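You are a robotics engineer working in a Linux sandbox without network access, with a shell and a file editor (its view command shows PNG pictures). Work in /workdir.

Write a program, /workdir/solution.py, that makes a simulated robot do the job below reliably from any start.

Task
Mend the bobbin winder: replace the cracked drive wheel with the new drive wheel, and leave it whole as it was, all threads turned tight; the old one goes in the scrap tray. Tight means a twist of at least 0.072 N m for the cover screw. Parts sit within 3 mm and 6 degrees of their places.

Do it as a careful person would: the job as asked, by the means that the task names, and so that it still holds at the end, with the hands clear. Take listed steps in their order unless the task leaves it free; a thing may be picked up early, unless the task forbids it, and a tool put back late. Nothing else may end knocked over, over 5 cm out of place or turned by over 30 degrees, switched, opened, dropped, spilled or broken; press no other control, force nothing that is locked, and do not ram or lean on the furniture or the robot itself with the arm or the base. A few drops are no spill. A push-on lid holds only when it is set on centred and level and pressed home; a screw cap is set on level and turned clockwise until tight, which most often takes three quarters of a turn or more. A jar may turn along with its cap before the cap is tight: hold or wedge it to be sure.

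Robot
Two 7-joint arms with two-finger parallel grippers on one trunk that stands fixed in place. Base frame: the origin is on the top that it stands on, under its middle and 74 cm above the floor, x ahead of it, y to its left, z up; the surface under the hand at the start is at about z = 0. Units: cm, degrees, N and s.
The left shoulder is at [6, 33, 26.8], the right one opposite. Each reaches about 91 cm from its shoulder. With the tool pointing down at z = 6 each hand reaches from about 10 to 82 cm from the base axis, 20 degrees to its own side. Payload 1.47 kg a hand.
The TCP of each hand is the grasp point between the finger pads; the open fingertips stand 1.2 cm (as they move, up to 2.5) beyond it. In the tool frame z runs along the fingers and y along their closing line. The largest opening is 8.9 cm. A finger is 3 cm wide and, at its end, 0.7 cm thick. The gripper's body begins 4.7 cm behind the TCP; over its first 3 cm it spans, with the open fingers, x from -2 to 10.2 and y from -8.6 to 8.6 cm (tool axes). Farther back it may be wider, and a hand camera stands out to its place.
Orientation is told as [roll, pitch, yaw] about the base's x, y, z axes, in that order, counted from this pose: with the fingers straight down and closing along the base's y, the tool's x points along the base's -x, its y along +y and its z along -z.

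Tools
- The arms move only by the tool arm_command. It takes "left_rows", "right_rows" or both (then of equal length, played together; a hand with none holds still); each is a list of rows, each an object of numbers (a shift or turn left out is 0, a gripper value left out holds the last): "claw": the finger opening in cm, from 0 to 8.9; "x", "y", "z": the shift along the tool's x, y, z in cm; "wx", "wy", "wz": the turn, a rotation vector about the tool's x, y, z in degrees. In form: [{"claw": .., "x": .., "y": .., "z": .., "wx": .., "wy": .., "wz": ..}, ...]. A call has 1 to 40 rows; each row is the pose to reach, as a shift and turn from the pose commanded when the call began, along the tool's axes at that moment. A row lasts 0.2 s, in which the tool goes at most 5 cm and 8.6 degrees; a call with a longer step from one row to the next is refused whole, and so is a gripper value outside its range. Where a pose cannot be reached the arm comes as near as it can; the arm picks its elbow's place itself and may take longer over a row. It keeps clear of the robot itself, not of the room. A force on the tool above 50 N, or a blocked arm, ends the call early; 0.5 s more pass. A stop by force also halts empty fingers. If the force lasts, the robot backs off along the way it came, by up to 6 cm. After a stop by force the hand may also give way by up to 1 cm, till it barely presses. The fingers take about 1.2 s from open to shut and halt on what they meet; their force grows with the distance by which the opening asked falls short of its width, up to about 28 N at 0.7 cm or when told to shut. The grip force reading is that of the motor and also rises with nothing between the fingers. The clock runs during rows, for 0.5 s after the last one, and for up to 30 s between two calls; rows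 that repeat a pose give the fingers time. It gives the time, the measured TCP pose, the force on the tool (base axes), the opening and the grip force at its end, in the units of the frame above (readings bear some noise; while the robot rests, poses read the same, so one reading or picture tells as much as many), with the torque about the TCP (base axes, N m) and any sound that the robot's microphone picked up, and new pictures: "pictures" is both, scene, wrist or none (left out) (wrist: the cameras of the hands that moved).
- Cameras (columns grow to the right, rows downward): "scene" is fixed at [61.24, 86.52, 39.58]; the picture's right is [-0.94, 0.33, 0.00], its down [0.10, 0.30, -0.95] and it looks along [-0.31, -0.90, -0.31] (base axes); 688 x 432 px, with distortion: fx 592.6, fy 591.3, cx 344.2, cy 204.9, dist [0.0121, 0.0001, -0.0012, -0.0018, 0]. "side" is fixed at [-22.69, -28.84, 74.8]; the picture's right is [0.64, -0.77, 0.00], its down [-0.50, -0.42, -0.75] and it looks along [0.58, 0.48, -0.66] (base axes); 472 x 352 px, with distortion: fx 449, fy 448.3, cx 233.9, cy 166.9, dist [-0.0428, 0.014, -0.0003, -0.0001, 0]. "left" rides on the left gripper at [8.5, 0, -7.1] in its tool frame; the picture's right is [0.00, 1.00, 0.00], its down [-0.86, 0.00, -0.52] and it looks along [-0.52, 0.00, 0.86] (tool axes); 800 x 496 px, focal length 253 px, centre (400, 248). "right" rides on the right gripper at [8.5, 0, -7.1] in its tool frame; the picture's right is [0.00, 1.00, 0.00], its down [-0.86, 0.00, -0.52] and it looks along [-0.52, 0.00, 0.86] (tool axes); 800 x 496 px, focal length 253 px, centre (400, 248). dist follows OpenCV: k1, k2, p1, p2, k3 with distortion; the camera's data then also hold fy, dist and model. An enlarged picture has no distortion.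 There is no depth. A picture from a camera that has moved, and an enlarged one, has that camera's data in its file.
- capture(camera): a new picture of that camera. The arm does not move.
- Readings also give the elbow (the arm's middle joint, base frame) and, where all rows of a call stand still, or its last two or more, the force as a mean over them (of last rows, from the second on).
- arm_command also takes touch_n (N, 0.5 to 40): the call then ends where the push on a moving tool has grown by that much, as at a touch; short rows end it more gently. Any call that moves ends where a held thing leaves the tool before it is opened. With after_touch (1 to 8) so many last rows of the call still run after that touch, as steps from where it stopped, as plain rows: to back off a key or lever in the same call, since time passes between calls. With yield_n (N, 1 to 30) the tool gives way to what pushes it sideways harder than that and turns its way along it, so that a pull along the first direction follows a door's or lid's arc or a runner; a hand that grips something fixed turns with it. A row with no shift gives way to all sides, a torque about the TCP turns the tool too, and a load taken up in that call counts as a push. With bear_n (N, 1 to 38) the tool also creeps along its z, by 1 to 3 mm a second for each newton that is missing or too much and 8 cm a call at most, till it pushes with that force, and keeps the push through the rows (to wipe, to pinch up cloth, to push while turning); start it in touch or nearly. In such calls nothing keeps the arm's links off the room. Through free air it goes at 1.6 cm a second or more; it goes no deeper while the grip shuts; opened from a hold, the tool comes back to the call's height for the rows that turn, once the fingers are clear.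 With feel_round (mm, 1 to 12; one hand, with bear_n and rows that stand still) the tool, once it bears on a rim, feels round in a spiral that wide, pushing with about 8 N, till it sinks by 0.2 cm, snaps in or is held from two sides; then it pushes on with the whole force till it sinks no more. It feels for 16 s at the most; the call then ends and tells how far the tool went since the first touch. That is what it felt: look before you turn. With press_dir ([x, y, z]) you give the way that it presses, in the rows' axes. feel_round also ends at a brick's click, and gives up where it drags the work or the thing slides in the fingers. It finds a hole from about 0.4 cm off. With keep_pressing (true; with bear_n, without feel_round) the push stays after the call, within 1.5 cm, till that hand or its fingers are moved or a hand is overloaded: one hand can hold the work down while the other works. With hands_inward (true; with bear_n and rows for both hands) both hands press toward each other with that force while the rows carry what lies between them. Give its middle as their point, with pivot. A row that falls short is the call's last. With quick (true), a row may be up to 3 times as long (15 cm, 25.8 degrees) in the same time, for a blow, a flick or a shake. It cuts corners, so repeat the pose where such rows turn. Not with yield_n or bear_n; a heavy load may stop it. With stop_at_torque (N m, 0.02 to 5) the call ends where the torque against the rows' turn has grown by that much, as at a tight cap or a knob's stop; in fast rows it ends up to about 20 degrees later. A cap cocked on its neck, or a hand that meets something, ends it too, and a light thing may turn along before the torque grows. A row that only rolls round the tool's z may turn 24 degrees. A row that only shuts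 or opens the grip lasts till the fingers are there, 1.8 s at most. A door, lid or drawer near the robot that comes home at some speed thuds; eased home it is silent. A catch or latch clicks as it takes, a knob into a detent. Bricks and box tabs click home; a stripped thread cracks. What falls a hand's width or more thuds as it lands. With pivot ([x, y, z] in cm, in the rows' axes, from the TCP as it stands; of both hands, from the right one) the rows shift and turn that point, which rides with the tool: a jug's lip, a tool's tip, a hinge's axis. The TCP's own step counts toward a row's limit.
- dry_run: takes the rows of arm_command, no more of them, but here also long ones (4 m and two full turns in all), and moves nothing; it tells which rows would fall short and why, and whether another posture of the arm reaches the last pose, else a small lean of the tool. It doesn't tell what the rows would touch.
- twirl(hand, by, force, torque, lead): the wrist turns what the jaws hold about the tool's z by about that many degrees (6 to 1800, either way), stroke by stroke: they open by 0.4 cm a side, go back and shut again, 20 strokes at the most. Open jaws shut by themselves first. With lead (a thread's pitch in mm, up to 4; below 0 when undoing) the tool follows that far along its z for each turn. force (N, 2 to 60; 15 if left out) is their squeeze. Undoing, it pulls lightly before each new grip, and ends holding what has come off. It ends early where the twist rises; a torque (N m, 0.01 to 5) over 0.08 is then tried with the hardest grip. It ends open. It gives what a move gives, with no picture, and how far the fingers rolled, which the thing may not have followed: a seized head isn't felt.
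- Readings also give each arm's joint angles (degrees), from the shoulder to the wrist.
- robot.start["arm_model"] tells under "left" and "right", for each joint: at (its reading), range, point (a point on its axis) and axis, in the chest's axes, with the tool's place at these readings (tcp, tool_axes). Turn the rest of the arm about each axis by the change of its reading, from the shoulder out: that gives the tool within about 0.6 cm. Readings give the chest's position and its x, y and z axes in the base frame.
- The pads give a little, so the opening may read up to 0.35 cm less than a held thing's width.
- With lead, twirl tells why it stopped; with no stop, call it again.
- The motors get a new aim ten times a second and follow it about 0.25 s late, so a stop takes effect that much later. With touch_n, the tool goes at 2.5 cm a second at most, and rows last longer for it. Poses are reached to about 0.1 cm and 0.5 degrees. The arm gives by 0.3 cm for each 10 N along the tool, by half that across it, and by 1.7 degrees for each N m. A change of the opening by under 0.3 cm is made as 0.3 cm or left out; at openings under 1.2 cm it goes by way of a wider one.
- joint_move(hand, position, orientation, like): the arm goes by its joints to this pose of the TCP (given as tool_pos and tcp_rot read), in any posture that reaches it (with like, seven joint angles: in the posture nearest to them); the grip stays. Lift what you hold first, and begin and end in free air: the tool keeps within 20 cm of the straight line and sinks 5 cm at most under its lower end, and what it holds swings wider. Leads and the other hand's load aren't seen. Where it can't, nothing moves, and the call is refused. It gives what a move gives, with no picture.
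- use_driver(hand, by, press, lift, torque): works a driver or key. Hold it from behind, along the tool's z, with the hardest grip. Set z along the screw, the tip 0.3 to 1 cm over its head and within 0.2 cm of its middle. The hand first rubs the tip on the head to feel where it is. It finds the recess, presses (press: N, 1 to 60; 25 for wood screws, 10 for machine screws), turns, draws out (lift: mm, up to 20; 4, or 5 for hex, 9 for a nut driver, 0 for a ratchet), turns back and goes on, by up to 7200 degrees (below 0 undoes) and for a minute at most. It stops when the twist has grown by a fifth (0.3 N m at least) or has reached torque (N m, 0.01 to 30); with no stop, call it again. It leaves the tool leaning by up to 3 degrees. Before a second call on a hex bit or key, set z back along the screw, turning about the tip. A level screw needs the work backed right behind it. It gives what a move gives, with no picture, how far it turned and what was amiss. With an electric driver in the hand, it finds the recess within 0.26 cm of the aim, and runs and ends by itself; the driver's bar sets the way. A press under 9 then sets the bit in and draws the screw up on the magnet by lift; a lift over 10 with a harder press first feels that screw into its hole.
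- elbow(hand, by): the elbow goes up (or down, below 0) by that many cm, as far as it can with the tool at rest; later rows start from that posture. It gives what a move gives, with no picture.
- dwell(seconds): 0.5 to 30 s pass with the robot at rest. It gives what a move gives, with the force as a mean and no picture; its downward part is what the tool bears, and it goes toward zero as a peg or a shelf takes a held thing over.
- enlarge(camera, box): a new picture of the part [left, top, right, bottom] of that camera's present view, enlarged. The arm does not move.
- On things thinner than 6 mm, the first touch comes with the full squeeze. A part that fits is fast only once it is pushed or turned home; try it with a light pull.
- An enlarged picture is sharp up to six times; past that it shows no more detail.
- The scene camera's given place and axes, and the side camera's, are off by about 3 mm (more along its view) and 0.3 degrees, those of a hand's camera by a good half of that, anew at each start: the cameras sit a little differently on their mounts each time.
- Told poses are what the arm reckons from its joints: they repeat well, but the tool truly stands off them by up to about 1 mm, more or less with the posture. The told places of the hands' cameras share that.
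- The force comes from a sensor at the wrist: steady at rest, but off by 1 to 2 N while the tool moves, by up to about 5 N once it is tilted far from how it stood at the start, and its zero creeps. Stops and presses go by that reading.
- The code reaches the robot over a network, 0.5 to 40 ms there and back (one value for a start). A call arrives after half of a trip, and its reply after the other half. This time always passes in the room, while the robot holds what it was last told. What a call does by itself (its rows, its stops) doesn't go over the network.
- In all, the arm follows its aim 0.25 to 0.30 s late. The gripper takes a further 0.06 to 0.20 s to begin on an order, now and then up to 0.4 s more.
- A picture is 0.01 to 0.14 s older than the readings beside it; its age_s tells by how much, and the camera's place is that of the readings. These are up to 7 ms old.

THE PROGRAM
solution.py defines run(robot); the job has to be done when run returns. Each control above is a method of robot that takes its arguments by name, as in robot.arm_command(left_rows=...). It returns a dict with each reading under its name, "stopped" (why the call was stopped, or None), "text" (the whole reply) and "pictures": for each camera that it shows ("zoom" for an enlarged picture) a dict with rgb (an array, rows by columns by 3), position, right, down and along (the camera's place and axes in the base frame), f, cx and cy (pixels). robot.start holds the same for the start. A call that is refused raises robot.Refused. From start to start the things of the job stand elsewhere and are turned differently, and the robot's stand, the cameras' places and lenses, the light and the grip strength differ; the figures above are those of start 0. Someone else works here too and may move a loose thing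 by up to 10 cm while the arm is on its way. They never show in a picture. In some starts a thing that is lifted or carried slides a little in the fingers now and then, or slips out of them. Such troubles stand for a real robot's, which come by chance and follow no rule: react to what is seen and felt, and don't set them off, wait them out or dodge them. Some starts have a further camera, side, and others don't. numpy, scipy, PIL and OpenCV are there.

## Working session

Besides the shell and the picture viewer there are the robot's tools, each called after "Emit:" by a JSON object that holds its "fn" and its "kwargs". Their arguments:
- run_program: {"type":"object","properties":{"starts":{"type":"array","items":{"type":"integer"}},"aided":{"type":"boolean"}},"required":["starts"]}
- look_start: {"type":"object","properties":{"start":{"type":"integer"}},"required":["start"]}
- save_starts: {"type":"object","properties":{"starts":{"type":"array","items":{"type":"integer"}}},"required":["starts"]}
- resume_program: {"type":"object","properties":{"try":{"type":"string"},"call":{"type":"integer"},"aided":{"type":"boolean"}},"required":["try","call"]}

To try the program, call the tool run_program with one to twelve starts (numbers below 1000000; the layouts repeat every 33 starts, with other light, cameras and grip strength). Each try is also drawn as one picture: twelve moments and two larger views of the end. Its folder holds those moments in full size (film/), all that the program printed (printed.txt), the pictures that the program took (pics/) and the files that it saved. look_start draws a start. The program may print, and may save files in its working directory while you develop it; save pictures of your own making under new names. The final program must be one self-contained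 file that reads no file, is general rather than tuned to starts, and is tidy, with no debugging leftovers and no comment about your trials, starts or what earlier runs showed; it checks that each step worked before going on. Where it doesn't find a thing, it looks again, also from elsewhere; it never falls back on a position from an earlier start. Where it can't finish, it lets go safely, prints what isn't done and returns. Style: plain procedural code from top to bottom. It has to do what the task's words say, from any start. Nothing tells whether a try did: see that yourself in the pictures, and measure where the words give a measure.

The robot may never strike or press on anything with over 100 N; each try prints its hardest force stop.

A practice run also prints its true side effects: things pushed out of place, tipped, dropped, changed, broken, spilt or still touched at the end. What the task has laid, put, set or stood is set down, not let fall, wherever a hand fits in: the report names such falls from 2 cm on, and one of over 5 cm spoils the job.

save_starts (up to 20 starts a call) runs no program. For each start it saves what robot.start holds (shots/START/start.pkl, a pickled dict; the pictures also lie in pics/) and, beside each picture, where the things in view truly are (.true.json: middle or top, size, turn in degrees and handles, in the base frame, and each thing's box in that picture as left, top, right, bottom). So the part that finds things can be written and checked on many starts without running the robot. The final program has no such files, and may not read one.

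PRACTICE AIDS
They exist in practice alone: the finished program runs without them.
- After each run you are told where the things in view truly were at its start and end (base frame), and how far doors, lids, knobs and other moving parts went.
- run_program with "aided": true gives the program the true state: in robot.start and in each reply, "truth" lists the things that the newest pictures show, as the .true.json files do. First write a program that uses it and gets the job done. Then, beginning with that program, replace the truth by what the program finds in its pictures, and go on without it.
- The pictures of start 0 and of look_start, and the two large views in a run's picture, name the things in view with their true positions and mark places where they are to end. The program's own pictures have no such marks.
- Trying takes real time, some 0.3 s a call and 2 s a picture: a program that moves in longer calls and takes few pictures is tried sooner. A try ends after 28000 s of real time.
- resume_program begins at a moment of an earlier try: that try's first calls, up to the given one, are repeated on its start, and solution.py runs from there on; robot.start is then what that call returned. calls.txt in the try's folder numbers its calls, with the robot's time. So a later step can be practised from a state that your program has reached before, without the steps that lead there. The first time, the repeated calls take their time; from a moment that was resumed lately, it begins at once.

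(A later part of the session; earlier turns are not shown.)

```bash
cd /workdir && sed -n 1,480p src/p4.py
```

```text
# ---------------------------------------------------------------- looking

def wide_view(hand='right'):
    call('capture', camera=hand)
    return dict(now['pictures'][hand], hand=hand, fingers=fingers(*tool_pose()))


def zoom(points, margin):
    """An enlarged picture of these points and what is round them, from the right hand's camera."""
    eye, axes = compose(tool_pose(), (LENS_PLACE, LENS_AXES))
    points = np.vstack([points + margin * side * axis for axis in axes.T[:2] for side in (-1, 1)])
    size = np.array([800, 496])
    pixels = np.clip(project(dict(eye=eye, axes=axes, f=253.0, middle=size / 2), points), 0, size)
    low, high = pixels.min(0), pixels.max(0)
    half = size / 2 * max(1 / 5, *(high - low) / size)
    middle = np.clip((low + high) / 2, half, size - half)
    call('enlarge', camera='right', box=np.round(np.r_[middle - half, middle + half]).astype(int).tolist())
    return dict(now['pictures']['zoom'], hand='right', fingers=fingers(*tool_pose()))


def close_up(names, margin=0.8):
    return zoom(outlines([name for name in names if name != 'body'], tool_pose()[0])[0], margin)


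def slacks_of(name):
    """How far a thing, and each part on it, may be off the pose that is noted for it."""
    level = (0.4, 0.4, 0.02, 0, 0, 3 * (name in ('winder', 'stand', 'cover')))
    slacks = {name: level if tilt_of(pose_of(name)[1]) < 2 else (0.4, 0.4, 0.04, 2, 2, 5)}
    for part in family(name)[1:]:
        lean = 0 if name == 'winder' else 2 if part == 'driver' else 6
        slacks[part] = FIXED if part == 'body' else (0.04, 0.04, 0.02, lean, lean, 0.7 * (part == 'cover'))
    return slacks


def best_fit(picture, slacks, starts, enough=GOOD_MATCH):
    """Fit from one first shift after another, until the edges match well. Returns the share and the changes."""
    best = -1.0, None
    for start in starts:
        changes, shares = fit([picture], slacks, np.array(start, float))
        if shares['all'] > best[0]:
            best = shares['all'], changes
        if best[0] > enough:
            break
    return best


def measure(name, **looser):
    """Measure a thing and the parts on it, if it is about where it is thought to be."""
    slacks = dict(slacks_of(name), **looser)
    share, changes = best_fit(close_up(slacks), slacks, NUDGES)
    if share > FAIR_MATCH:
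        adopt(changes)
    return share > FAIR_MATCH


def spot(name, pictures, middle, reach):
    """Find a thing by its colours, near the middle."""
    score, pose = max((search([picture], name, middle, reach) for picture in pictures), key=lambda hit: hit[0])
    if score > 0.2:
        attach(name, 'table', pose)
    return score > 0.2


def recognise_screw(name, at):
    """Look closely whether a screw lies about this place, or stands there on its head."""
    def guess(axes):
        top, _ = resting(name, at, axes)
        shift, score = best_silhouette(picture, (top, axes), grid(ROUND, 1.0, 0.06).reshape(-1, 3))
        return score - 0.04 * (axes is DOWN), top + shift, axes

    def refined(score, top, axes):
        attach(name, 'table', (top, axes))
        changes, shares = fit([picture], {name: (0.15, 0.15, 0.02, 0, 0, 6)}, ZERO, (0.12, 0.08, 0.05, 0.04))
        adopt(changes)
        in_view = visible(others, top - np.outer(np.linspace(0.1, 1.5, 5), axes[:, 2]), camera(picture)).mean() > 0.5
        return in_view * (score + shares['all']) / 2, where[name]
    picture, before, others = zoom(at + 0.6 * UP, 2.0), where[name], solids_of(set(where) - {name})
    guesses = sorted((guess(spin(yaw) @ turn(RESTS[name][0])) for yaw in range(0, 360, 8)), key=lambda hit: -hit[0])
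    hits = [refined(*hit) for hit in guesses[:8] + [guess(DOWN)] if hit[0] > FAIR_MATCH]
    _, where[name] = max(hits + [(0.66 if name in lost else 0.6, before)], key=lambda hit: hit[0])
    return where[name] is not before


def settle_face(name, picture):
    """Settle which face of the bobbin or the collar is seen: the top, but for a collar with a bevel round its bore."""
    (at, axes), cam, thickness = pose_of(name), camera(picture), bounds(name, LEVEL)[1][2]
    shows_top = (cam['eye'] - at) @ axes[:, 2] > 0
    rings = np.multiply.outer((0.365, 0.43, 0.495), [axes @ spin(angle)[:, 0] for angle in range(0, 360, 3)])
    blue = np.log(sample(tone(picture), project(cam, at + shows_top * thickness * axes[:, 2] + rings))[..., 2])
    inner, outer = np.median(np.abs(np.diff(blue, axis=0).reshape(2, 12, -1).mean(2)), axis=1)
    if shows_top == (name == 'collar' and inner > outer + 0.02):
        attach(name, 'table', (at + thickness * axes[:, 2], axes @ DOWN))


def recognise(name, at):
    """Look closely whether a thing lies about this place, in any of the ways that it can."""
    def guess(axes):
        attach(name, 'table', resting(name, at, axes))
        shift, score = best_shift(picture, name, grid(ROUND, width / 2, width / 20).reshape(-1, 3), blur=length / 32)
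        return score, pose_of(name)[0] + shift, axes
    if name in SCREWS:
        return recognise_screw(name, at)
    (_, width, length), before, found = np.sort(size_of(name)), where[name], []
    picture = zoom(at + 0.6 * UP, 0.9 * length)
    for rest in RESTS[name]:
        yaws = range(0, 180, 8) if name == 'cover' else range(0, 360, 8) if rest[1] % 180 else [0]
        for _, *pose in sorted((guess(spin(yaw) @ turn(rest)) for yaw in yaws), key=lambda hit: -hit[0])[:2]:
            for slack, doubt in (((0.02, 0, 0), 0.0), ((0.3, 6, 6), 0.1)):      # lying flat, or propped on something
                attach(name, 'table', pose)
                changes, shares = fit([picture], {name: (0.5, 0.5, *slack, 6)}, ZERO, np.geomspace(width / 8, 0.04, 6))
                adopt(changes)
                points = outlines([name], tool_pose()[0])[0]
                if (shares['all'] - doubt > GOOD_MATCH and np.linalg.norm(changes[name][:3]) < length / 4
                        and visible([], points, camera(picture)).mean() > 0.8 and points[:, 2].min() > at[2] - 0.25):
                    found.append((shares['all'] - doubt + shares['count'] / 600, where[name]))
    _, (support, at, axes) = max(found + [(0, before)], key=lambda hit: hit[0])
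    is_reversed = name == 'cover' and axes[:, 0] @ before[2][:, 0] < 0      # its two ends look alike
    where[name] = support, at, axes @ spin(180 * is_reversed)
    if found and name in ('bobbin', 'collar'):
        settle_face(name, picture)
    return bool(found)


def own_holes(name):
    """The screw's hole in the cover, if that is on the winder."""
    support, _, axes = where['cover']
    return [('cover', (SCREWS[name] * np.sign(axes[0, 0]), 0, HEAD_FREE - SEAT['cover']))] * (support == 'winder')


def free_holders():
    taken = [where[name] for name in SCREWS]
    return [(support, place) for support, place in HOLDERS
            if not any(other == support and span(at, place) < 1 for other, at, _ in taken)]


def is_in_hole(name):
    """Look whether a lost screw has dropped into a hole that it was over."""
    before = where[name]
    for support, place in own_holes(name) + free_holders():
        where[name] = support, np.array(place, float), LEVEL
        if (span(pose_of(name)[0], before[1]) < 3
                and best_fit(close_up([name]), {name: (0.1, 0.1, 0.3, 6, 6, 0)}, [ZERO, 0.4 * UP])[0] > GOOD_MATCH):
            return True
    where[name] = before
    return False


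def find(name, reach):
    """Look for a thing from where the hand is."""
    if name not in RESTS:
        return spot(name, [wide_view()], pose_of(name)[0], reach)
    if not (name in SCREWS and is_in_hole(name) or any(recognise(name, at) for at in strays(wide_view(), name)[:6])):
        return False
    lost.discard(name)
    if where[name][0] == 'cover' or span(pose_of(name)[0], pose_of('winder')[0]) < 0.4:
        attach(name, 'winder')
    return True


def locate(name):
    """Measure a thing from where the hand is, or else look around for it."""
    at, axes = pose_of(name)
    if is_lying(name):
        return recognise(name, at - resting(name, ZERO, axes)[0]) or find(name, 16)
    if name in SHAPE and measure(name):
        return True
    return find(name, 16) and (name not in SHAPE or measure(name))


def lookout(azimuth, out, roll=0.0, height=40.0, hand='right'):
    return BASE[hand] + spin(azimuth)[:, 0] * out + height * UP, attitude(azimuth + 180 + roll, 12)


def hunt(name):
    """Look for a thing from high up: first around its last place, then all over the table."""
    at = pose_of(name)[0]
    azimuth, out = heading(at - BASE['right']), np.clip(span(at, BASE['right']), 26, 60)
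    nearby = [(azimuth, out, roll, 28) for roll in (0, -80, 80)]
    for view in nearby + LOOKOUTS:
        if route('right', lookout(*view)):
            travel([lookout(*view)], claw=None if in_hand() else 8.8)
            if find(name, 25 if view in nearby else 60):
                return True
    return False


def approach(target, goal, options, opening, rise, back=0.0):
    """Choose how to get at the target, go over it and measure it. Returns the chosen option."""
    if any(is_level(goal(*option)) for option in options()[:1]):    # a level hand cannot see what is under it
        look_at(target, 21)
        option = choose(options(), goal, opening, target, rise)
        travel([drawn_back(goal(*option), rise)])
        return option
    for count in range(5):
        passed_over = max(0, 2 * count - 2) * (target in SCREWS)    # a lying screw looks different from each side
        option = choose(options()[passed_over:], goal, opening, target, rise)
        (before, lie), (at, axes) = pose_of(target), drawn_back(goal(*option), rise)
        arm = at + back * spin(yaw_of(axes))[:, 0] - before
        travel(((before + spin(angle) @ arm, spin(angle) @ axes) for angle in (0, 45, -45, 90, -90, 135, -135)),
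               claw=None if in_hand() else opening)
        if not locate(target):
            if not hunt(target):
                raise Mishap(f'the {target} is nowhere to be seen')
        elif (span(before, pose_of(target)[0]) < 1.2 and tilt_of(lie.T @ pose_of(target)[1]) < 45
              and has_room(goal(*option), opening, target)):
            return option
    raise Mishap(f'cannot get a good look at the {target}')


def look_at(target, height):
    """Measure a thing from straight above. Returns the hand's yaw."""
    def goal(yaw, lean):
        return at_height(pose_of(target)[0], height), attitude(yaw, lean)
    return approach(target, goal, lambda: stances(pose_of(target)[0]), 8.8, 0)[0]


def check_screw(name):
    """Measure how the held screw sits in the fingers; it may have swung far about their closing line."""
    def guess(angle, aside=0):
        tilted = turn([0, angle, 0]) @ turn([aside, 0, 0]) @ DOWN
        where[name] = 'hand', at + 0.25 * (tilted - axes)[:, 2], tilted
        shift, score = best_shift(picture, name, slides @ tool_pose()[1].T)
        return score, ('hand', where[name][1] + shift @ tool_pose()[1], tilted)

    def refined(hold):
        where[name] = hold
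        changes, shares = fit([picture], {name: (0.1, 0.1, 0.04, 4, 2, 0)}, ZERO, (0.1, 0.07, 0.04, 0.03))
        adopt(changes)
        return shares['all'], shares['count'], where[name]
    picture, (_, at, axes) = close_up([name], 1.0), where[name]
    noted = np.degrees(np.arctan2(-axes[0, 2], -axes[2, 2]))
    slides = np.array([(x, y, 0) for x in np.arange(-1, 1.01, 0.02) for y in np.arange(-0.1, 0.11, 0.02)])
    hits = [refined(guess(noted)[1])]
    if hits[0][0] < 0.8:
        guesses = [guess(noted + swing, aside) for swing in range(-96, 97, 4) for aside in (0, -5, 5)]
        hits += [refined(hold) for _, hold in sorted(guesses, key=lambda hit: -hit[0])[:12]]
    share, _, hold = max(hits, key=lambda hit: hit[0] + hit[1] / 400)
    if share < (GOOD_MATCH + FAIR_MATCH) / 2:
        where[name] = 'hand', at, axes
        raise Mishap(f'cannot see how the {name} sits in the fingers')
    where[name] = hold
    if tilt_of(axes.T @ hold[2]) > 15:
        raise Mishap(f'the {name} has swung in the fingers')


def check_hold():
    """Measure how the held thing sits in the fingers."""
    name = in_hand()
    picture, yaw = close_up([name], 2.0 if name == 'driver' else 1.0), 1.5 * (name == 'cover' or slant() < -45)
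    depth = BULK[name][0][2] - GRIP[name][1]
    shifts = [(x, 0, z) for x in (0, 0.4, -0.4) for z in (0, -0.3, 0.3, -0.6, 0.6, 1.0, 1.4, 1.9, 2.5) if z < depth]
    share, changes = best_fit(picture, {name: (0.6, 0.15, 1.5, 0.7, 6, yaw)}, shifts, 0.88)
    if name != 'driver':
        firm = best_fit(picture, {name: (0.2, 0.15, 0.03, 0.7, 1.5, yaw)}, [ZERO])
        share, changes = firm if firm[0] > share - 0.06 else (share, changes)
    if share < (GOOD_MATCH if name == 'driver' else FAIR_MATCH):
        raise Mishap(f'cannot see how the {name} sits in the fingers')
    adopt(changes)


def survey():
    """Find everything on the table, and move the left hand out of the way."""
    for hand in BASE:
        aim[hand] = tool_pose(hand)
        move(raised(aim[hand], max(0, 34 - aim[hand][0][2])), hand)
    azimuth = max(-42, heading(aim['left'][0] - BASE['left']))
    travel((lookout(azimuth, out, hand='left') for out in (32, 36, 28)), 'left')
    views[:] = [wide_view('left')]
    wanted = ['winder', 'tray', 'stand', 'new wheel']
    for view in LOOKOUTS:
        if wanted and route('right', lookout(*view)):
            travel([lookout(*view)])
            views.append(wide_view())
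            wanted = [name for name in wanted if not spot(name, views[-2:], (28, -10), 50)]
    if wanted:
        raise Mishap('cannot see the ' + ' or the '.join(wanted))
    find_leaflet()
    where['driver'] = 'stand', SEAT['driver'] * UP, LEVEL
    where['body'] = 'winder', ZERO, LEVEL
    for name in ('old wheel', 'cover', 'collar', 'bobbin'):
        where[name] = 'winder', SEAT[name] * UP, LEVEL
    for name, x in SCREWS.items():
        where[name] = 'winder', np.array([x, 0, HEAD_TIGHT]), LEVEL
    rest_left()


def find_leaflet():
    """Find the leaflet; the wall runs close behind it, along the table like the screwdriver's stand."""
    first = [dict(now['robot'].start['pictures'][hand], hand=hand) for hand in BASE]
    score, (at, axes) = search(views + first, 'leaflet', (30, -10), 50)
    if score < 0.15:
        raise Mishap('cannot see where the leaflet stands')
    attach('leaflet', 'table', (at, axes))
    along = spin(square_to('stand', heading(axes[:, 0])))
    corners = [at + axes @ [x, 19.3, 0] for x in (-21, 21)]
    attach('wall', 'table', (max(corners, key=lambda corner: corner @ along[:, 1]), along))


def rest_left():
    """Take the left hand to where it is least in the way."""
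    def crowding(pose):
        return sum(max(0, 33 - span(pose[0], pose_of(name)[0])) for name in ('winder', 'tray', 'new wheel'))
    rests = [lookout(azimuth, out, 0, 42, 'left') for out in (44, 37, 30) for azimuth in range(-50, 61, 10)]
    travel(sorted((pose for pose in rests if has_room(pose, 12, 'winder')), key=crowding), 'left', 0)


def calibrate():
    """Learn how the right camera sits on its mount, by looking at the winder from three sides."""
    middle = look_at('winder', 18)
    pictures = [close_up(family('winder'))]
    for side in (1, -1):
        travel((at_height(pose_of('winder')[0], 18), attitude(middle + side * angle)) for angle in (115, 90, 60, 30, 0))
        pictures.append(close_up(family('winder')))
    fit_mount(pictures)


def fit_mount(pictures):
    """Shift the camera so that these pictures agree on the winder's place, then refine by all their edges."""
    slacks, starts = slacks_of('winder'), sorted(grid(ROUND, 1.0, 0.5).reshape(-1, 3), key=np.linalg.norm)
    seen = np.array([best_fit(picture, slacks, starts, 0.8)[1]['winder'][:3] for picture in pictures])
    axes = np.array([camera(picture)['axes'] for picture in pictures])
    shift = np.linalg.lstsq(np.vstack(axes - axes.mean(0)), np.hstack(seen.mean(0) - seen), rcond=0.2)[0]
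    adopt({'mount': np.r_[shift, ZERO], 'winder': np.r_[(seen + axes @ shift).mean(0) * (1, 1, 0), ZERO]})
    changes, shares = fit(pictures, dict(slacks, mount=np.full(6, 0.2)))
    if shares['all'] < GOOD_MATCH:
        raise Mishap('the winder does not look the same from all sides')
    adopt(changes)


# ---------------------------------------------------------------- taking and putting

def upright(axes):
    """The lean of these axes, without their yaw."""
    return axes @ spin(-heading(axes[:, 0]))


def yaws_on(name, *angles):
    """Yaws of the hand at these angles to a thing's length, either way round."""
    return [heading(pose_of(name)[1][:, 0]) + half + angle for half in (0, 180) for angle in angles]


def square_to(name, yaw):
    return min(yaws_on(name, 0), key=lambda other: abs(wrap(other - yaw)))


def opening_for(name):
    return GRIP[name][2] + is_lying(name) * (3 * ('wheel' in name) + 0.6 * (name in SCREWS))


def lying_options(name):
    """Pairs of yaw and shift across the fingers for a lying thing. It is best taken with the camera toward its top."""
    at, axes = pose_of(name)
    if tilt_of(axes) > 165:
        return [(yaw, shift) for shift in ((-0.9, 1.2) if name in SCREWS else [0]) for yaw, _ in stances(at)]
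    ways, askew = [(0, 180), (0, 0)], (90, -90, 150, -150, 30, -30, 120, -120, 60, -60)
    if name in SCREWS:
        ways = [(-1.77, 180), (1.77, 0), *itertools.product((0, 1, -1, 1.35, -1.35), askew)]
    elif size_of(name).max() < 5:
        ways += [(0, angle) for angle in askew[:6]]
    return [(heading(axes[:, 2]) + angle, shift) for shift, angle in ways]


def grasp_options(name):
    """The stances in which a thing can be gripped."""
    support, (at, axes) = where[name][0], pose_of(name)
    if name == 'cover' and abs(axes[2, 0]) < 0.7:
        return stances(at, (0,), yaws_on(name, 0), 180 if support == 'table' else 165)
    if is_lying(name):
        return lying_options(name)
    if name in SCREWS:
        return stances(at, (SCREW_LEAN,), yaws_on(support, *range(0, 180, 15)))
    if support == 'stand':
        return stances(at, (0,), yaws_on(name, 0, 90))
    if support == 'winder':
        return stances(at, (0,), yaws_on(support, 0, -25, 25)) if 'wheel' in name else stances(at)
    return stances(at, (0, -12, 12)) + stances(at, (-22, 22, -27, -32, -40), range(0, 360, 8))


def lying_grasp(name, yaw, shift):
    """Where the tool has to be to grip a lying thing; a long one near its top, or else on the camera's side."""
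    at, axes = pose_of(name)
    low, high = bounds(name, spin(-yaw) @ axes)
    length, width, _ = high - low
    shift += max(0, length / 2 - 2.6) * (1 if spin(yaw)[:, 0] @ axes[:, 2] > 0.5 else -1)
    tips = at + spin(yaw) @ at_height((low + high) / 2 + (shift, 0, 0), max(low[2] + 0.1, high[2] - 3))
    if name == 'collar' and tilt_of(axes) > 165:    # leaning the other way, the hand can then stand it on its edge
        return tips + 0.4 * UP - attitude(yaw, -20) @ [0.35, 0, fingertip(width)], attitude(yaw, -20)
    return tips + fingertip(width) * UP, attitude(yaw)


def grasp_pose(name, yaw, lean):
    """Where the tool has to be to grip a thing."""
    if name == 'cover' or is_lying(name):
        yaw = min((option[0] for option in grasp_options(name)), key=lambda other: abs(wrap(other - yaw)))
    if is_lying(name):
        return lying_grasp(name, yaw, lean)
    (at, axes), (width, height, _) = pose_of(name), GRIP[name]
    tool = (LEVEL if name in SCREWS else upright(axes)) @ attitude(yaw, lean)
    aside = min(0.7, 0.4 * width)
    point = np.array([-aside * np.sign(lean), 0, fingertip(width)])
    return at + axes[:, 2] * (height + (1.5 - aside) * abs(np.sin(np.radians(lean)))) - tool @ point, tool


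def carry_pose(at, yaw):
    """The tool's pose that brings the held thing upright to this place."""
    return compose((at, spin(yaw)), inverse(where[in_hand()][1:]))


def put_pose(place, yaw, lean):
    """The tool's pose in which the held thing, or else a finger beside it, comes down on this place."""
    (_, offset, axes), tool = where[in_hand()], attitude(yaw, lean)
    at = resting(in_hand(), place, tool @ axes)[0] - tool @ offset
    return at_height(at, max(at[2], place[2] - min(hand_points(now['held width'])[0] @ tool[2]))), tool


def grip(name, pose):
    """Come down round a thing from above and take hold of it."""
    at, axes = pose_of(name)
    width = size_of(name, pose[1].T @ axes)[1] if is_lying(name) else GRIP[name][0]
    over = at[2] + bounds(name, axes)[1][2] + 0.6 + fingertip(width) - pose[0][2]
    travel([drawn_back(pose, over + 2.5)], claw=opening_for(name))
    make_reachable(pose)
    if not move(drawn_back(pose, over)):
        move(pose, shift=0.5, touch_n=5)
    if aim['right'][0][2] > pose[0][2] + 0.3:
        raise Mishap(f'the fingers do not get down round the {name}')
    set_claw(0)
    now['held width'] = now['right_width']
    if now['held width'] < 0.3:
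        lose(name)
    is_askew = abs(axes[:, 2] @ pose[1][:, 1]) > 0.25
    if name in lost or abs(now['held width'] - width) > 0.25 + (0.7 if is_askew else 0.08) * width:
        raise Mishap(f'the fingers did not close on the {name}')
    twist = yaw_of(axes.T @ tool_pose()[1])
    twisted[name] = twisted.get(name, 0) + twist
    attach(name, 'hand', (at, axes if name == 'cover' and is_lying(name) else axes @ spin(twist)))


def let_go(name, support, pose):
    """Open the fingers, draw them off, and look whether the thing has stayed where it was put."""
    attach(name, support, pose)
    set_claw(max(GRIP[name][2], now['held width'] + 1.1))
    move(drawn_back(aim['right'], BULK[name][0][2] - GRIP[name][1] + 4.5))
    if tilt_of(pose[1]) > 0.1 and support == 'table':
        lose(name)
    elif best_fit(close_up([name]), {name: (0.4, 0.4, 0.2, 2, 2, 3 * (name == 'cover'))}, NUDGES)[0] < FAIR_MATCH:
        raise Mishap(f'the {name} has not stayed where it was put')
    straighten()


def drag(name):
    """Draw a thing that cannot be gripped into the open, with the shut fingers pressed on its top."""
    def top():
        at, axes = pose_of(name)
        return at + at_height(middle_of(name, axes), bounds(name, axes)[1][2])

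    def goal(yaw, lean, sideways):
        tool = spin(yaw) @ turn([sideways, lean, 0]) @ DOWN
        return top() - tool @ [-np.clip(0.9 * lean, -1.3, 1.3), -0.5 * np.sign(sideways), fingertip(0)], tool

    def options():
        return [(*stance, sideways) for sideways in (0, -15, 15, -28, 28)
                for stance in stances(top(), (0, -22) if sideways else (0, -1, 1, -22, 22), range(0, 360, 30))]

    def worth(way):
        points = outlines([name], tool_pose()[0])[0][::4]
        gaps = room(points + np.linspace(0.1, 1, 10)[:, None, None] * way, family(name)).min(1)
        return min(gaps[-1], span(top() + way, BASE['right']) - 18, 6) + 10 * min(*gaps, 0.3) - span(way, ZERO) / 10
    pose = goal(*approach(name, goal, options, 0, 6.0))
    travel([raised(pose, 1.2)])
    move(raised(pose, -0.6), shift=0.2, touch_n=4)
    ways = [length * spin(angle)[:, 0] for length in (5, 10, 15) for angle in range(0, 360, 10)]
    for way in sorted(ways, key=worth, reverse=True):
        line = steps(aim['right'], [(aim['right'][0] + way - 0.35 * UP, pose[1])], 2.5)
        if all(has_room(raised(pose, 0.4), 0, name) for pose in line) and reachable(('right', line)):
            move(raised(aim['right'], -0.15))
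            move(line[-1], shift=0.4, touch_n=15)
            break
    move(raised(aim['right'], 6))
```

```bash
cd /workdir && sed -n 481,969p src/p4.py
```

```text
def take(name):
    """Pick a thing up from wherever it is, or draw it to where it can be picked up."""
    def goal(yaw, lean):
        return grasp_pose(name, yaw, lean)
    if name in lost and not (find(name, 16) or hunt(name)):
        raise Mishap(f'the {name} is nowhere to be seen')
    support = where[name][0]
    target = name if support in ('table', 'tray') else support
    try:
        option = approach(target, goal, lambda: grasp_options(name), opening_for(name),
                          8.0 if size_of(name).max() > 4 else 6.5)
    except Cramped:
        if target != name:
            raise
        try:
            return drag(name)
        finally:
            lose(name)
    pose, grasp = pose_of(name), goal(*option)
    foot = pose[0][2] + bounds(name, pose[1])[0][2]
    rise = {'winder': SPINDLE_TIP, 'stand': STAND_TOP}.get(support, foot + 1.0) + 1.2 - foot
    grip(name, grasp)
    if (name in SCREWS or not option[1]) and move(raised(aim['right'], rise), shift=0.4, touch_n=12):
        move(grasp)
        let_go(name, support, pose)
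        if name in SCREWS:
            unwound[name] -= 360
        raise Mishap(f'the {name} does not come free')
    if option[1]:
        move(drawn_back(aim['right'], 8.0), shift=1.5)


def set_down(name, pose, support, floor):
    travel([raised(pose, 2.2)])
    make_reachable(raised(pose, -0.3))
    move(raised(pose, -0.5), shift=0.25, touch_n=3)
    at, axes = pose_of(name)
    askew = tilt_of(axes) > 5 and support == 'table'
    let_go(name, support, (at, axes) if askew else (at_height(at, floor), spin(heading(axes[:, 0]))))


def park(name):
    """Set the held thing down on a free part of the table, as nearly upright as the hand can lean.

    One that cannot stand is laid down. One that lies the wrong way round in the fingers goes where
    the hand can take it again from any side.
    """
    def is_cramped(at):
        return not all(has_room((at_height(at, 2.6), attitude(yaw)), 4, name) for yaw in range(0, 360, 30))
    wanted = -slant() if slant() < 45 else 0
    if name in (*SCREWS, 'driver'):
        wanted = 0 if 45 < abs(slant()) < 135 else 90
    leans = sorted({min(wanted, most) for most in (90, 78, 70, 64, 56)}, reverse=True)
    spots = free_spots(max(2.2, 0.55 * size_of(name).max()), 24 if abs(slant()) > 30 else 8)
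    if slant() > 45:
        spots.sort(key=is_cramped)
    options = [(at, yaw, lean) for lean in leans for at in spots for yaw, _ in stances(at)[:10]]
    option = choose(options, put_pose, GRIP[name][2], name, 5.0)
    set_down(name, put_pose(*option), 'table', 0.0)


def scrap(name):
    """Lay the held thing in the middle of the scrap tray."""
    def goal(yaw, lean):
        return put_pose(at_height(pose_of('tray')[0], TRAY_FLOOR), yaw, lean)
    option = approach('tray', goal, lambda: stances(pose_of('tray')[0], (0, -12, 12, -22, 22)), GRIP[name][2], 14.0)
    set_down(name, goal(*option), 'tray', TRAY_FLOOR)


def feel_in(goal, slack):
    """Lower the held thing to within the slack of its goal; where it catches, feel round for the way on."""
    for _ in range(3):
        move((at_height(aim['right'][0], goal[0][2] - 0.3), goal[1]), shift=0.2, touch_n=4)
        if tool_pose()[0][2] > goal[0][2] + slack:
            play('right', [aim['right']] * 4, bear_n=9, feel_round=3, press_dir=(-goal[1][2]).tolist())
        if tool_pose()[0][2] < goal[0][2] + slack:
            return


def insert(name, support, place):
    """Stand the held screw in a hole, so that its top comes to this place on the support."""
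    def top():
        return compose(pose_of(support), (np.array(place), LEVEL))

    def goal(yaw, _):
        most = 8 if slant() > -30 else 60 + 2.3 * top()[0][2]   # more lean would dip a finger's corner, or the wrist
        axes = spin(yaw) @ turn([0, slant() - np.clip(slant(), -most, 20), 0])
        return compose((top()[0] + 1.3 * (axes[:, 2] - UP), axes), inverse(where[name][1:]))

    def options():
        return stances(top()[0], (0,), yaws_on(support, *range(0, 180, 10)))
    target = 'winder' if support == 'cover' else support
    option = approach(target, goal, options, GRIP[name][2], 7.0)
    travel([drawn_back(raised(goal(*option), 1.2), 2.0)])
    check_screw(name)
    move(raised(goal(*option), 1.3))
    feel_in(goal(*option), 0.25)
    check_screw(name)
    if pose_of(name)[0][2] > top()[0][2] + 0.3:
        raise Mishap(f'the {name} does not go into its hole')
    let_go(name, target, top())
    if support == 'cover':
        unwound[name] = THREAD


def stow(name):
    """Stand the held screw in a spare hole. One that lies in the fingers goes rather into its own, higher up."""
    for support, place in own_holes(name) * bool(slant() < -30) + free_holders():
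        try:
            return insert(name, support, place)
        except Cramped:
            continue
    raise Mishap(f'the hand cannot get at a spare hole for the {name}')


def put_in(name):
    """Stand the held screw on its thread, through the cover."""
    insert(name, *own_holes(name)[0])


def line_up_cover():
    """Turn the held cover on its seat until its holes are over the posts."""
    slacks = {'winder': (0.2, 0.2, 0.1, 0.5, 0.5, 1), 'body': FIXED, 'cover': (0.1, 0.05, 0.03, 0.3, 0.7, 0.5)}
    for count in range(8):
        share, changes = best_fit(close_up(['cover']), slacks, 0.4 * np.array(NUDGES), 0.9)
        winder_yaw, cover_yaw = (heading(pose_of(name, changes)[1][:, 0]) for name in ('winder', 'cover'))
        swing = wrap(2 * (winder_yaw - cover_yaw)) / 2
        if share > FAIR_MATCH and abs(swing) < 0.4 + 0.1 * count:
            return
        move((aim['right'][0], spin(np.clip(swing, -2, 2)) @ aim['right'][1]))
    raise Mishap('the cover does not line up with the posts')


def seat(name):
    """Put the held part onto the spindle, or the screwdriver into its stand."""
    support, top = ('stand', STAND_TOP) if name == 'driver' else ('winder', SPINDLE_TIP)

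    def options():
        yaws = yaws_on(support, *((0, -25, 25) if name == 'new wheel' else range(0, 180, 20)))
        if name in ('cover', 'driver') and slant() > -45:     # the same way round as before, if that can be done
            yaws = yaws_on(support, twisted[name])[:1 if now['mishaps'] < 3 else 2]
        return stances(pose_of(support)[0], (0,), yaws)

    def goal(yaw, _):
        at = at_height(pose_of(support)[0], SEAT[name])
        return carry_pose(at, square_to(support, yaw) if name == 'cover' else yaw)
    entry = top - SEAT[name]
    back = {'cover': 9, 'new wheel': 2.5}.get(name, 0)
    option = approach(support, goal, options, GRIP[name][2], entry + 4, back)
    travel([raised(goal(*option), entry + 2.5)])
    check_hold()
    move(raised(goal(*option), entry + 1))
    slack = {'collar': 1.0, 'driver': 1.0, 'cover': 0.25}.get(name, 0.35)
    make_reachable(raised(goal(*option), -0.5))
    feel_in(goal(*option), slack)
    at = pose_of(name)[0]
    if at[2] - SEAT[name] > slack:
        raise Mishap(f'the {name} does not go down to its seat')
    if name == 'cover':
        line_up_cover()
    let_go(name, support, (at_height(pose_of(support)[0], at[2] if name == 'collar' else SEAT[name]),
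                           pose_of(support)[1]))
    del twisted[name]


# ---------------------------------------------------------------- the collar

def way_to_hold(angle, yaw):
    """Poses of the leaning left hand, from beside the winder till its shut fingers are on the cover."""
    at, axes = pose_of('winder')
    tool = attitude(yaw, -45)
    hold = at + axes @ spin(angle) @ [4.3, 0, 8.4] - tool @ [1.5, 0, fingertip(0)]
    return [(hold + spin(yaw) @ [-back, 0, up], tool) for back, up in ((8, 5), (4, 3.5), (0, 1.5), (0, 0))]


def pull_plans():
    """Ways for the left hand to hold the winder down that leave the right hand room to pull.

    Each is the left hand's way, the right hand's stance, and where the right hand waits meanwhile.
    """
    at, axes = pose_of('winder')
    holds = [(angle, veer, heading(axes[:, 0]) + angle + veer + 180)
             for angle in (28, -28, 152, -152) for veer in (0, -20, 20, -40, 40, -55, 55)]

    def effort(hold):
        _, veer, yaw = hold
        return abs(abs(roll_at('left', at, yaw)) - 135) + 0.5 * abs(roll_at('right', at, yaw + 180)) + 1.2 * abs(veer)
    for angle, _, yaw in sorted(holds, key=effort):
        way = way_to_hold(angle, yaw)
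        left = all(has_room(pose, 0, 'winder') for pose in way) and route('left', way[0], way[1:])
        for stance in stances(at, (0,), yaw + np.arange(140, 221, 10)) if left else ():
            pose = grasp_pose('collar', *stance)
            left_tips = (carried(hand_points(0)[0], way[3:]) - pose[0]) @ pose[1]
            right = (box_distance(left_tips, ROUND, (1.5, 3.3)).min() > 0.45 and has_room(pose, 4.8, 'winder')
                     and route('right', raised(pose, 10), [pose]))
            if right and reachable(('left', left + way[1:]), ('right', right + [pose])):
                yield way, stance, aim['right']
            elif right and reachable(('right', right), ('left', left + way[1:]), ('right', [pose])):
                yield way, stance, right[-1]


def pull_collar():
    """Pull the collar off the spindle while the left hand holds the winder down."""
    def goal(yaw, lean):
        return grasp_pose('collar', yaw, lean)
    now['snapped'] = False
    if now['mishaps']:
        approach('winder', goal, lambda: grasp_options('collar'), GRIP['collar'][2], 8.0)
    azimuth = heading(pose_of('winder')[0] - BASE['right'])
    travel(lookout(azimuth - aside, 36, 0, 28) for aside in (60, 45, 30))
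    way, stance, waiting = pick(pull_plans(), 'the left hand cannot get at the winder to hold it down')
    travel([waiting], claw=GRIP['collar'][2])
    travel(way[:1], 'left')
    try:
        if play('left', steps(aim['left'], way[1:3])):
            raise Mishap('the left hand was stopped on its way to the winder')
        if not press('left', 30) or np.linalg.norm(tool_pose('left')[0] - way[3][0]) > 0.8:
            raise Mishap('the left hand does not bear on the cover')
        grip('collar', goal(*approach('winder', goal, lambda: [stance], GRIP['collar'][2], 10.0)))
        move(raised(aim['right'], 3.8), shift=0.25)
        if pose_of('collar')[0][2] < SPINDLE_TIP:
            raise Mishap('the collar does not come off')
        move(raised(aim['right'], 6))
    finally:
        move(raised(tool_pose('left'), 2.0), 'left')
        play('left', steps(aim['left'], way[1::-1]))
    travel([waiting])
    rest_left()


def press_collar():
    """Press the collar home with the fingertips. One that has not snapped is taken off, looked at and put on anew."""
    def goal(yaw, lean):
        return at_height(pose_of('winder')[0], pose_of('collar')[0][2] + 0.89 + fingertip(1.2)), attitude(yaw, lean)
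    if now['mishaps'] % 2 and not now['snapped']:
        get('collar')
        park('collar')
        lose('collar')
    if where['collar'][0] != 'winder':
        get('collar')
        seat('collar')
    option = approach('winder', goal, lambda: stances(pose_of('winder')[0]), 1.3, 6.0)
    move(raised(goal(*option), 0.8))
    press('right', 39)
    move(raised(goal(*option), 6.0), claw=4.8)
    where['collar'] = 'winder', SEAT['collar'] * UP, LEVEL
    is_down = measure('winder', collar=(0.01, 0.01, 0.4, 0, 0, 0)) and where['collar'][1][2] < SEAT['collar'] + 0.15
    if not (is_down and now['snapped']):
        raise Mishap('the collar has not snapped home')


# ---------------------------------------------------------------- the screws

def turning(goal, first, last, rise=0.0):
    """Poses that turn the hand about a screw from one yaw to another, and rise by so much on the way."""
    shares = np.linspace(0, 1, int(abs(last - first) / 23) + 2)[1:]
    return [raised(goal(first + share * (last - first), 0), share * rise) for share in shares]


def roll(poses, claw=None):
    """Set the fingers, if an opening is given, and then turn the hand through these poses."""
    stopped = play('right', [aim['right']] * (claw is not None) + steps(aim['right'], poses, 6, 25), claw, quick=True)
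    if stopped and SLIPPED not in stopped:
        raise Mishap('the hand was stopped while it turned a screw')


def go_over(name, goal):
    """Bring the hand over a screw, with its wrist free to turn either way. Returns its yaw."""
    def options():
        at = pose_of(name)[0]
        return sorted(stances(at), key=lambda stance: abs(roll_at('right', at, stance[0])))
    yaw, _ = approach('winder', goal, options, GRIP[in_hand() or name][2], 3.5)
    call('elbow', hand='right', by=30)
    return yaw


def feel_head():
    """Touch the screw under the hand with shut fingers, and draw back. Returns the fingertips' height on it."""
    set_claw(0)
    move(raised(aim['right'], -1.7), shift=0.1, touch_n=3)
    height = tool_pose()[0][2] - fingertip(0)
    move(raised(aim['right'], 3.0))
    return height


def spin_screw(name, target):
    """Turn a screw with the fingertips, stroke after stroke, until it is unwound by the target angle."""
    width, _, opening = GRIP[name]
    way, shift = 1 if target > 0 else -1, np.zeros(3)

    def goal(yaw, _):
        return at_height(pose_of(name)[0], COVER_TOP + fingertip(opening)) + shift, attitude(yaw)
    yaw = middle = go_over(name, goal)
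    move(raised(goal(yaw, 0), 1.3))
    move(raised(goal(yaw, 0), -0.4), shift=0.15, touch_n=3)
    shift[2] = aim['right'][0][2] - 0.02 - goal(yaw, 0)[0][2]
    if abs(shift[2]) > 0.25:
        raise Mishap(f'the fingers do not get down round the {name}')
    first, last = (yaw + side * next((by for by in (120, 90, 60, 30)
                                      if reachable(('right', turning(goal, yaw, yaw + side * (by + 10))))), 0)
                   for side in (-way, way))
    for _ in range(40):
        end = yaw + way * np.clip(way * (target - unwound[name]), 0, way * (last - yaw))
        for poses, claw in (([], 0), (turning(goal, yaw, end, PITCH * (end - yaw) / 360), None)):
            roll(poses, claw)
            held = abs(now['right_width'] - width) < 0.2
            shift[:2] += held * (tool_pose()[0] - goal(yaw, 0)[0])[:2]
        end = (yaw + end) / 2 + wrap(yaw_of(tool_pose()[1]) - (yaw + end) / 2)
        unwound[name] += (end - yaw) * (1 if held else 0.5)
        if way * (target - unwound[name]) < 20:
            break
        roll([raised(pose, 0.2) for pose in turning(goal, end, first)] + [goal(first, 0)], opening)
        yaw = first
    roll([raised(pose, 0.2) for pose in turning(goal, end, middle)] + [raised(goal(middle, 0), 1.5)], opening)
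    top = COVER_TOP + feel_head() - goal(yaw, 0)[0][2] + fingertip(opening)
    is_up = top > (HEAD_TIGHT + HEAD_FREE) / 2
    where[name] = 'winder', np.array([SCREWS[name], 0, HEAD_FREE if is_up else HEAD_TIGHT]), LEVEL
    if top < HEAD_TIGHT - 0.25:
        lose(name)
        raise Mishap(f'the {name} is not in its hole')
    if is_up != (way > 0):
        unwound[name] = 0 if way > 0 else THREAD
        raise Mishap(f'the {name} does not turn with the fingers')


def drive(name, angle):
    """Turn a screw with the screwdriver by this angle at most, or in till it is tight. Returns the last twist."""
    def goal(yaw, _):
        return carry_pose(pose_of(name)[0], yaw)

    def twist():
        return now['right_wrist_torque'][2] - twist_at_rest

    def turn_by(by):
        roll([raised(goal(heading(pose_of('driver')[1][:, 0]) + by, 0), -RECESS - PRESS)])
    yaw = go_over(name, goal)
    check_hold()
    travel([raised(goal(yaw - angle / 4, 0), 1.2)])
    twist_at_rest = now['right_wrist_torque'][2]
    move(raised(goal(yaw - angle / 4, 0), -RECESS - PRESS), shift=0.2, touch_n=4)
    if pose_of('driver')[0][2] > pose_of(name)[0][2] + 0.25:
        raise Mishap(f'the screwdriver does not get down to the {name}')
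    turned = 0
    while turned < abs(angle) and twist() < TIGHT:
        by = 4 if twist() > 0.06 else 10
        turn_by(by * np.sign(angle))
        turned += by
    reached = twist()
    for _ in range(10):
        if abs(twist()) > 0.035:    # a twisted tip sticks in the screw
            turn_by(3 * np.sign(twist()))
    if move(raised(aim['right'], 0.5), shift=0.15) or move(raised(aim['right'], 3.5), shift=0.3, touch_n=6):
        raise Mishap(f'the screwdriver sticks in the {name}')
    return reached


def undo(name):
    """Turn a screw out of its thread, and leave it standing in the cover. A stiff one needs the screwdriver first."""
    if now['mishaps'] and not unwound[name]:
        get('driver')
        drive(name, 160)
        get(None)
    spin_screw(name, THREAD + 120)


def run_in(name):
    """Turn a screw in with the fingers. One that has left its hole is put back first."""
    if where[name][0] != 'winder':
        get(name)
        put_in(name)
    spin_screw(name, -60)


def tighten(name):
    if not any(drive(name, -160) >= TIGHT for _ in range(3)):
        raise Mishap(f'the {name} is not tight yet')


# ---------------------------------------------------------------- the job

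def get(name):
    """Have this thing upright in the hand, or nothing."""
    for _ in range(12):
        if in_hand() and (in_hand() != name or not (-30 < slant() < 45 if name in SCREWS else abs(slant()) < 8)):
            put_away()
        if in_hand() == name:
            return
        if name in SCREWS and where[name][0] == 'winder' and unwound[name] <= THREAD:
            undo(name)
        elif name == 'collar' and where[name][0] == 'winder':
            pull_collar()
        else:
            take(name)
    raise Mishap(f'cannot get a good hold of the {name}')


def put_away():
    name = in_hand()
    if name not in (*SCREWS, 'driver') or not -110 < slant() < 45:
        park(name)
    elif name in SCREWS:
        stow(name)
    else:
        seat(name)


def recover():
    """After a mishap: get the right hand clear, and take a fresh hold of what it has."""
    name = in_hand()
    if not name:
        set_claw(min(8.8, now['right_width'] + 3))
    move(raised(aim['right'], np.clip(25 - aim['right'][0][2], 0, 5)), touch_n=10)
    call('elbow', hand='right', by=30)
    straighten()
    if name not in (None, 'driver', *SCREWS) or (name in SCREWS and now['mishaps'] == 3):
        park(name)
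    if 'body' in where and aim['left'][0][2] < 30:
        travel(lookout(azimuth, 36, 0, 28) for azimuth in (0, -20, 20, -40))
        rest_left()


def attempt(thing, action, part=None):
    """Take a thing and do something with it; after a mishap, try again."""
    for count in range(TRIES):
        now['mishaps'] = count
        try:
            get(thing)
            return action(*filter(None, [part or thing]))
        except Mishap as mishap:
            if count == TRIES - 1:
                raise
            print(f'Trying again: {mishap}.')
            try:
                recover()
            except Mishap as another:
                print(f'Also, {another}.')


def give_up():
    """Put down what the right hand holds, and take the hand clear."""
    for put in (seat if in_hand() == 'driver' else stow if in_hand() in SCREWS else park, park):
        try:
            if in_hand():
                put(in_hand())
        except Mishap as mishap:
            print(f'Also, {mishap}.')
    if in_hand():
        move(raised(aim['right'], -pose_of(in_hand())[0][2]), shift=0.5, touch_n=4)
        attach(in_hand(), 'table')
    set_claw(min(8.8, now['right_width'] + 2))
    move(raised(aim['right'], 8.0), touch_n=10)


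STEPS = [
    ('find the things', None, survey),
    ('measure the winder', None, calibrate),
    ('take the bobbin off', 'bobbin', park),
    ('pull the collar off', 'collar', park),
    ('take the first screw out', 'first screw', stow),
    ('take the second screw out', 'second screw', stow),
    ('take the cover off', 'cover', park),
    ('lay the cracked wheel in the scrap tray', 'old wheel', scrap),
    ('fit the new wheel', 'new wheel', seat),
    ('put the cover on', 'cover', seat),
    ('put the second screw in', 'second screw', put_in),
    ('put the first screw in', 'first screw', put_in),
    ('run the first screw in', None, run_in, 'first screw'),
    ('run the second screw in', None, run_in, 'second screw'),
    ('tighten the first screw', 'driver', tighten, 'first screw'),
    ('tighten the second screw', 'driver', tighten, 'second screw'),
    ('put the screwdriver back', 'driver', seat),
    ('put the collar on', 'collar', seat),
    ('press the collar home', None, press_collar),
    ('put the bobbin on', 'bobbin', seat),
]


def run(robot):
    now.update(robot.start, robot=robot)
    for k, (_, *step) in enumerate(STEPS):
        try:
            attempt(*step)
        except Mishap as mishap:
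            give_up()
            print(f'Stopped: {mishap}. Not done:', '; '.join(later[0] for later in STEPS[k:]) + '.')
            return
    move(raised(aim['right'], 8.0))
    print('The bobbin winder is mended.')
```

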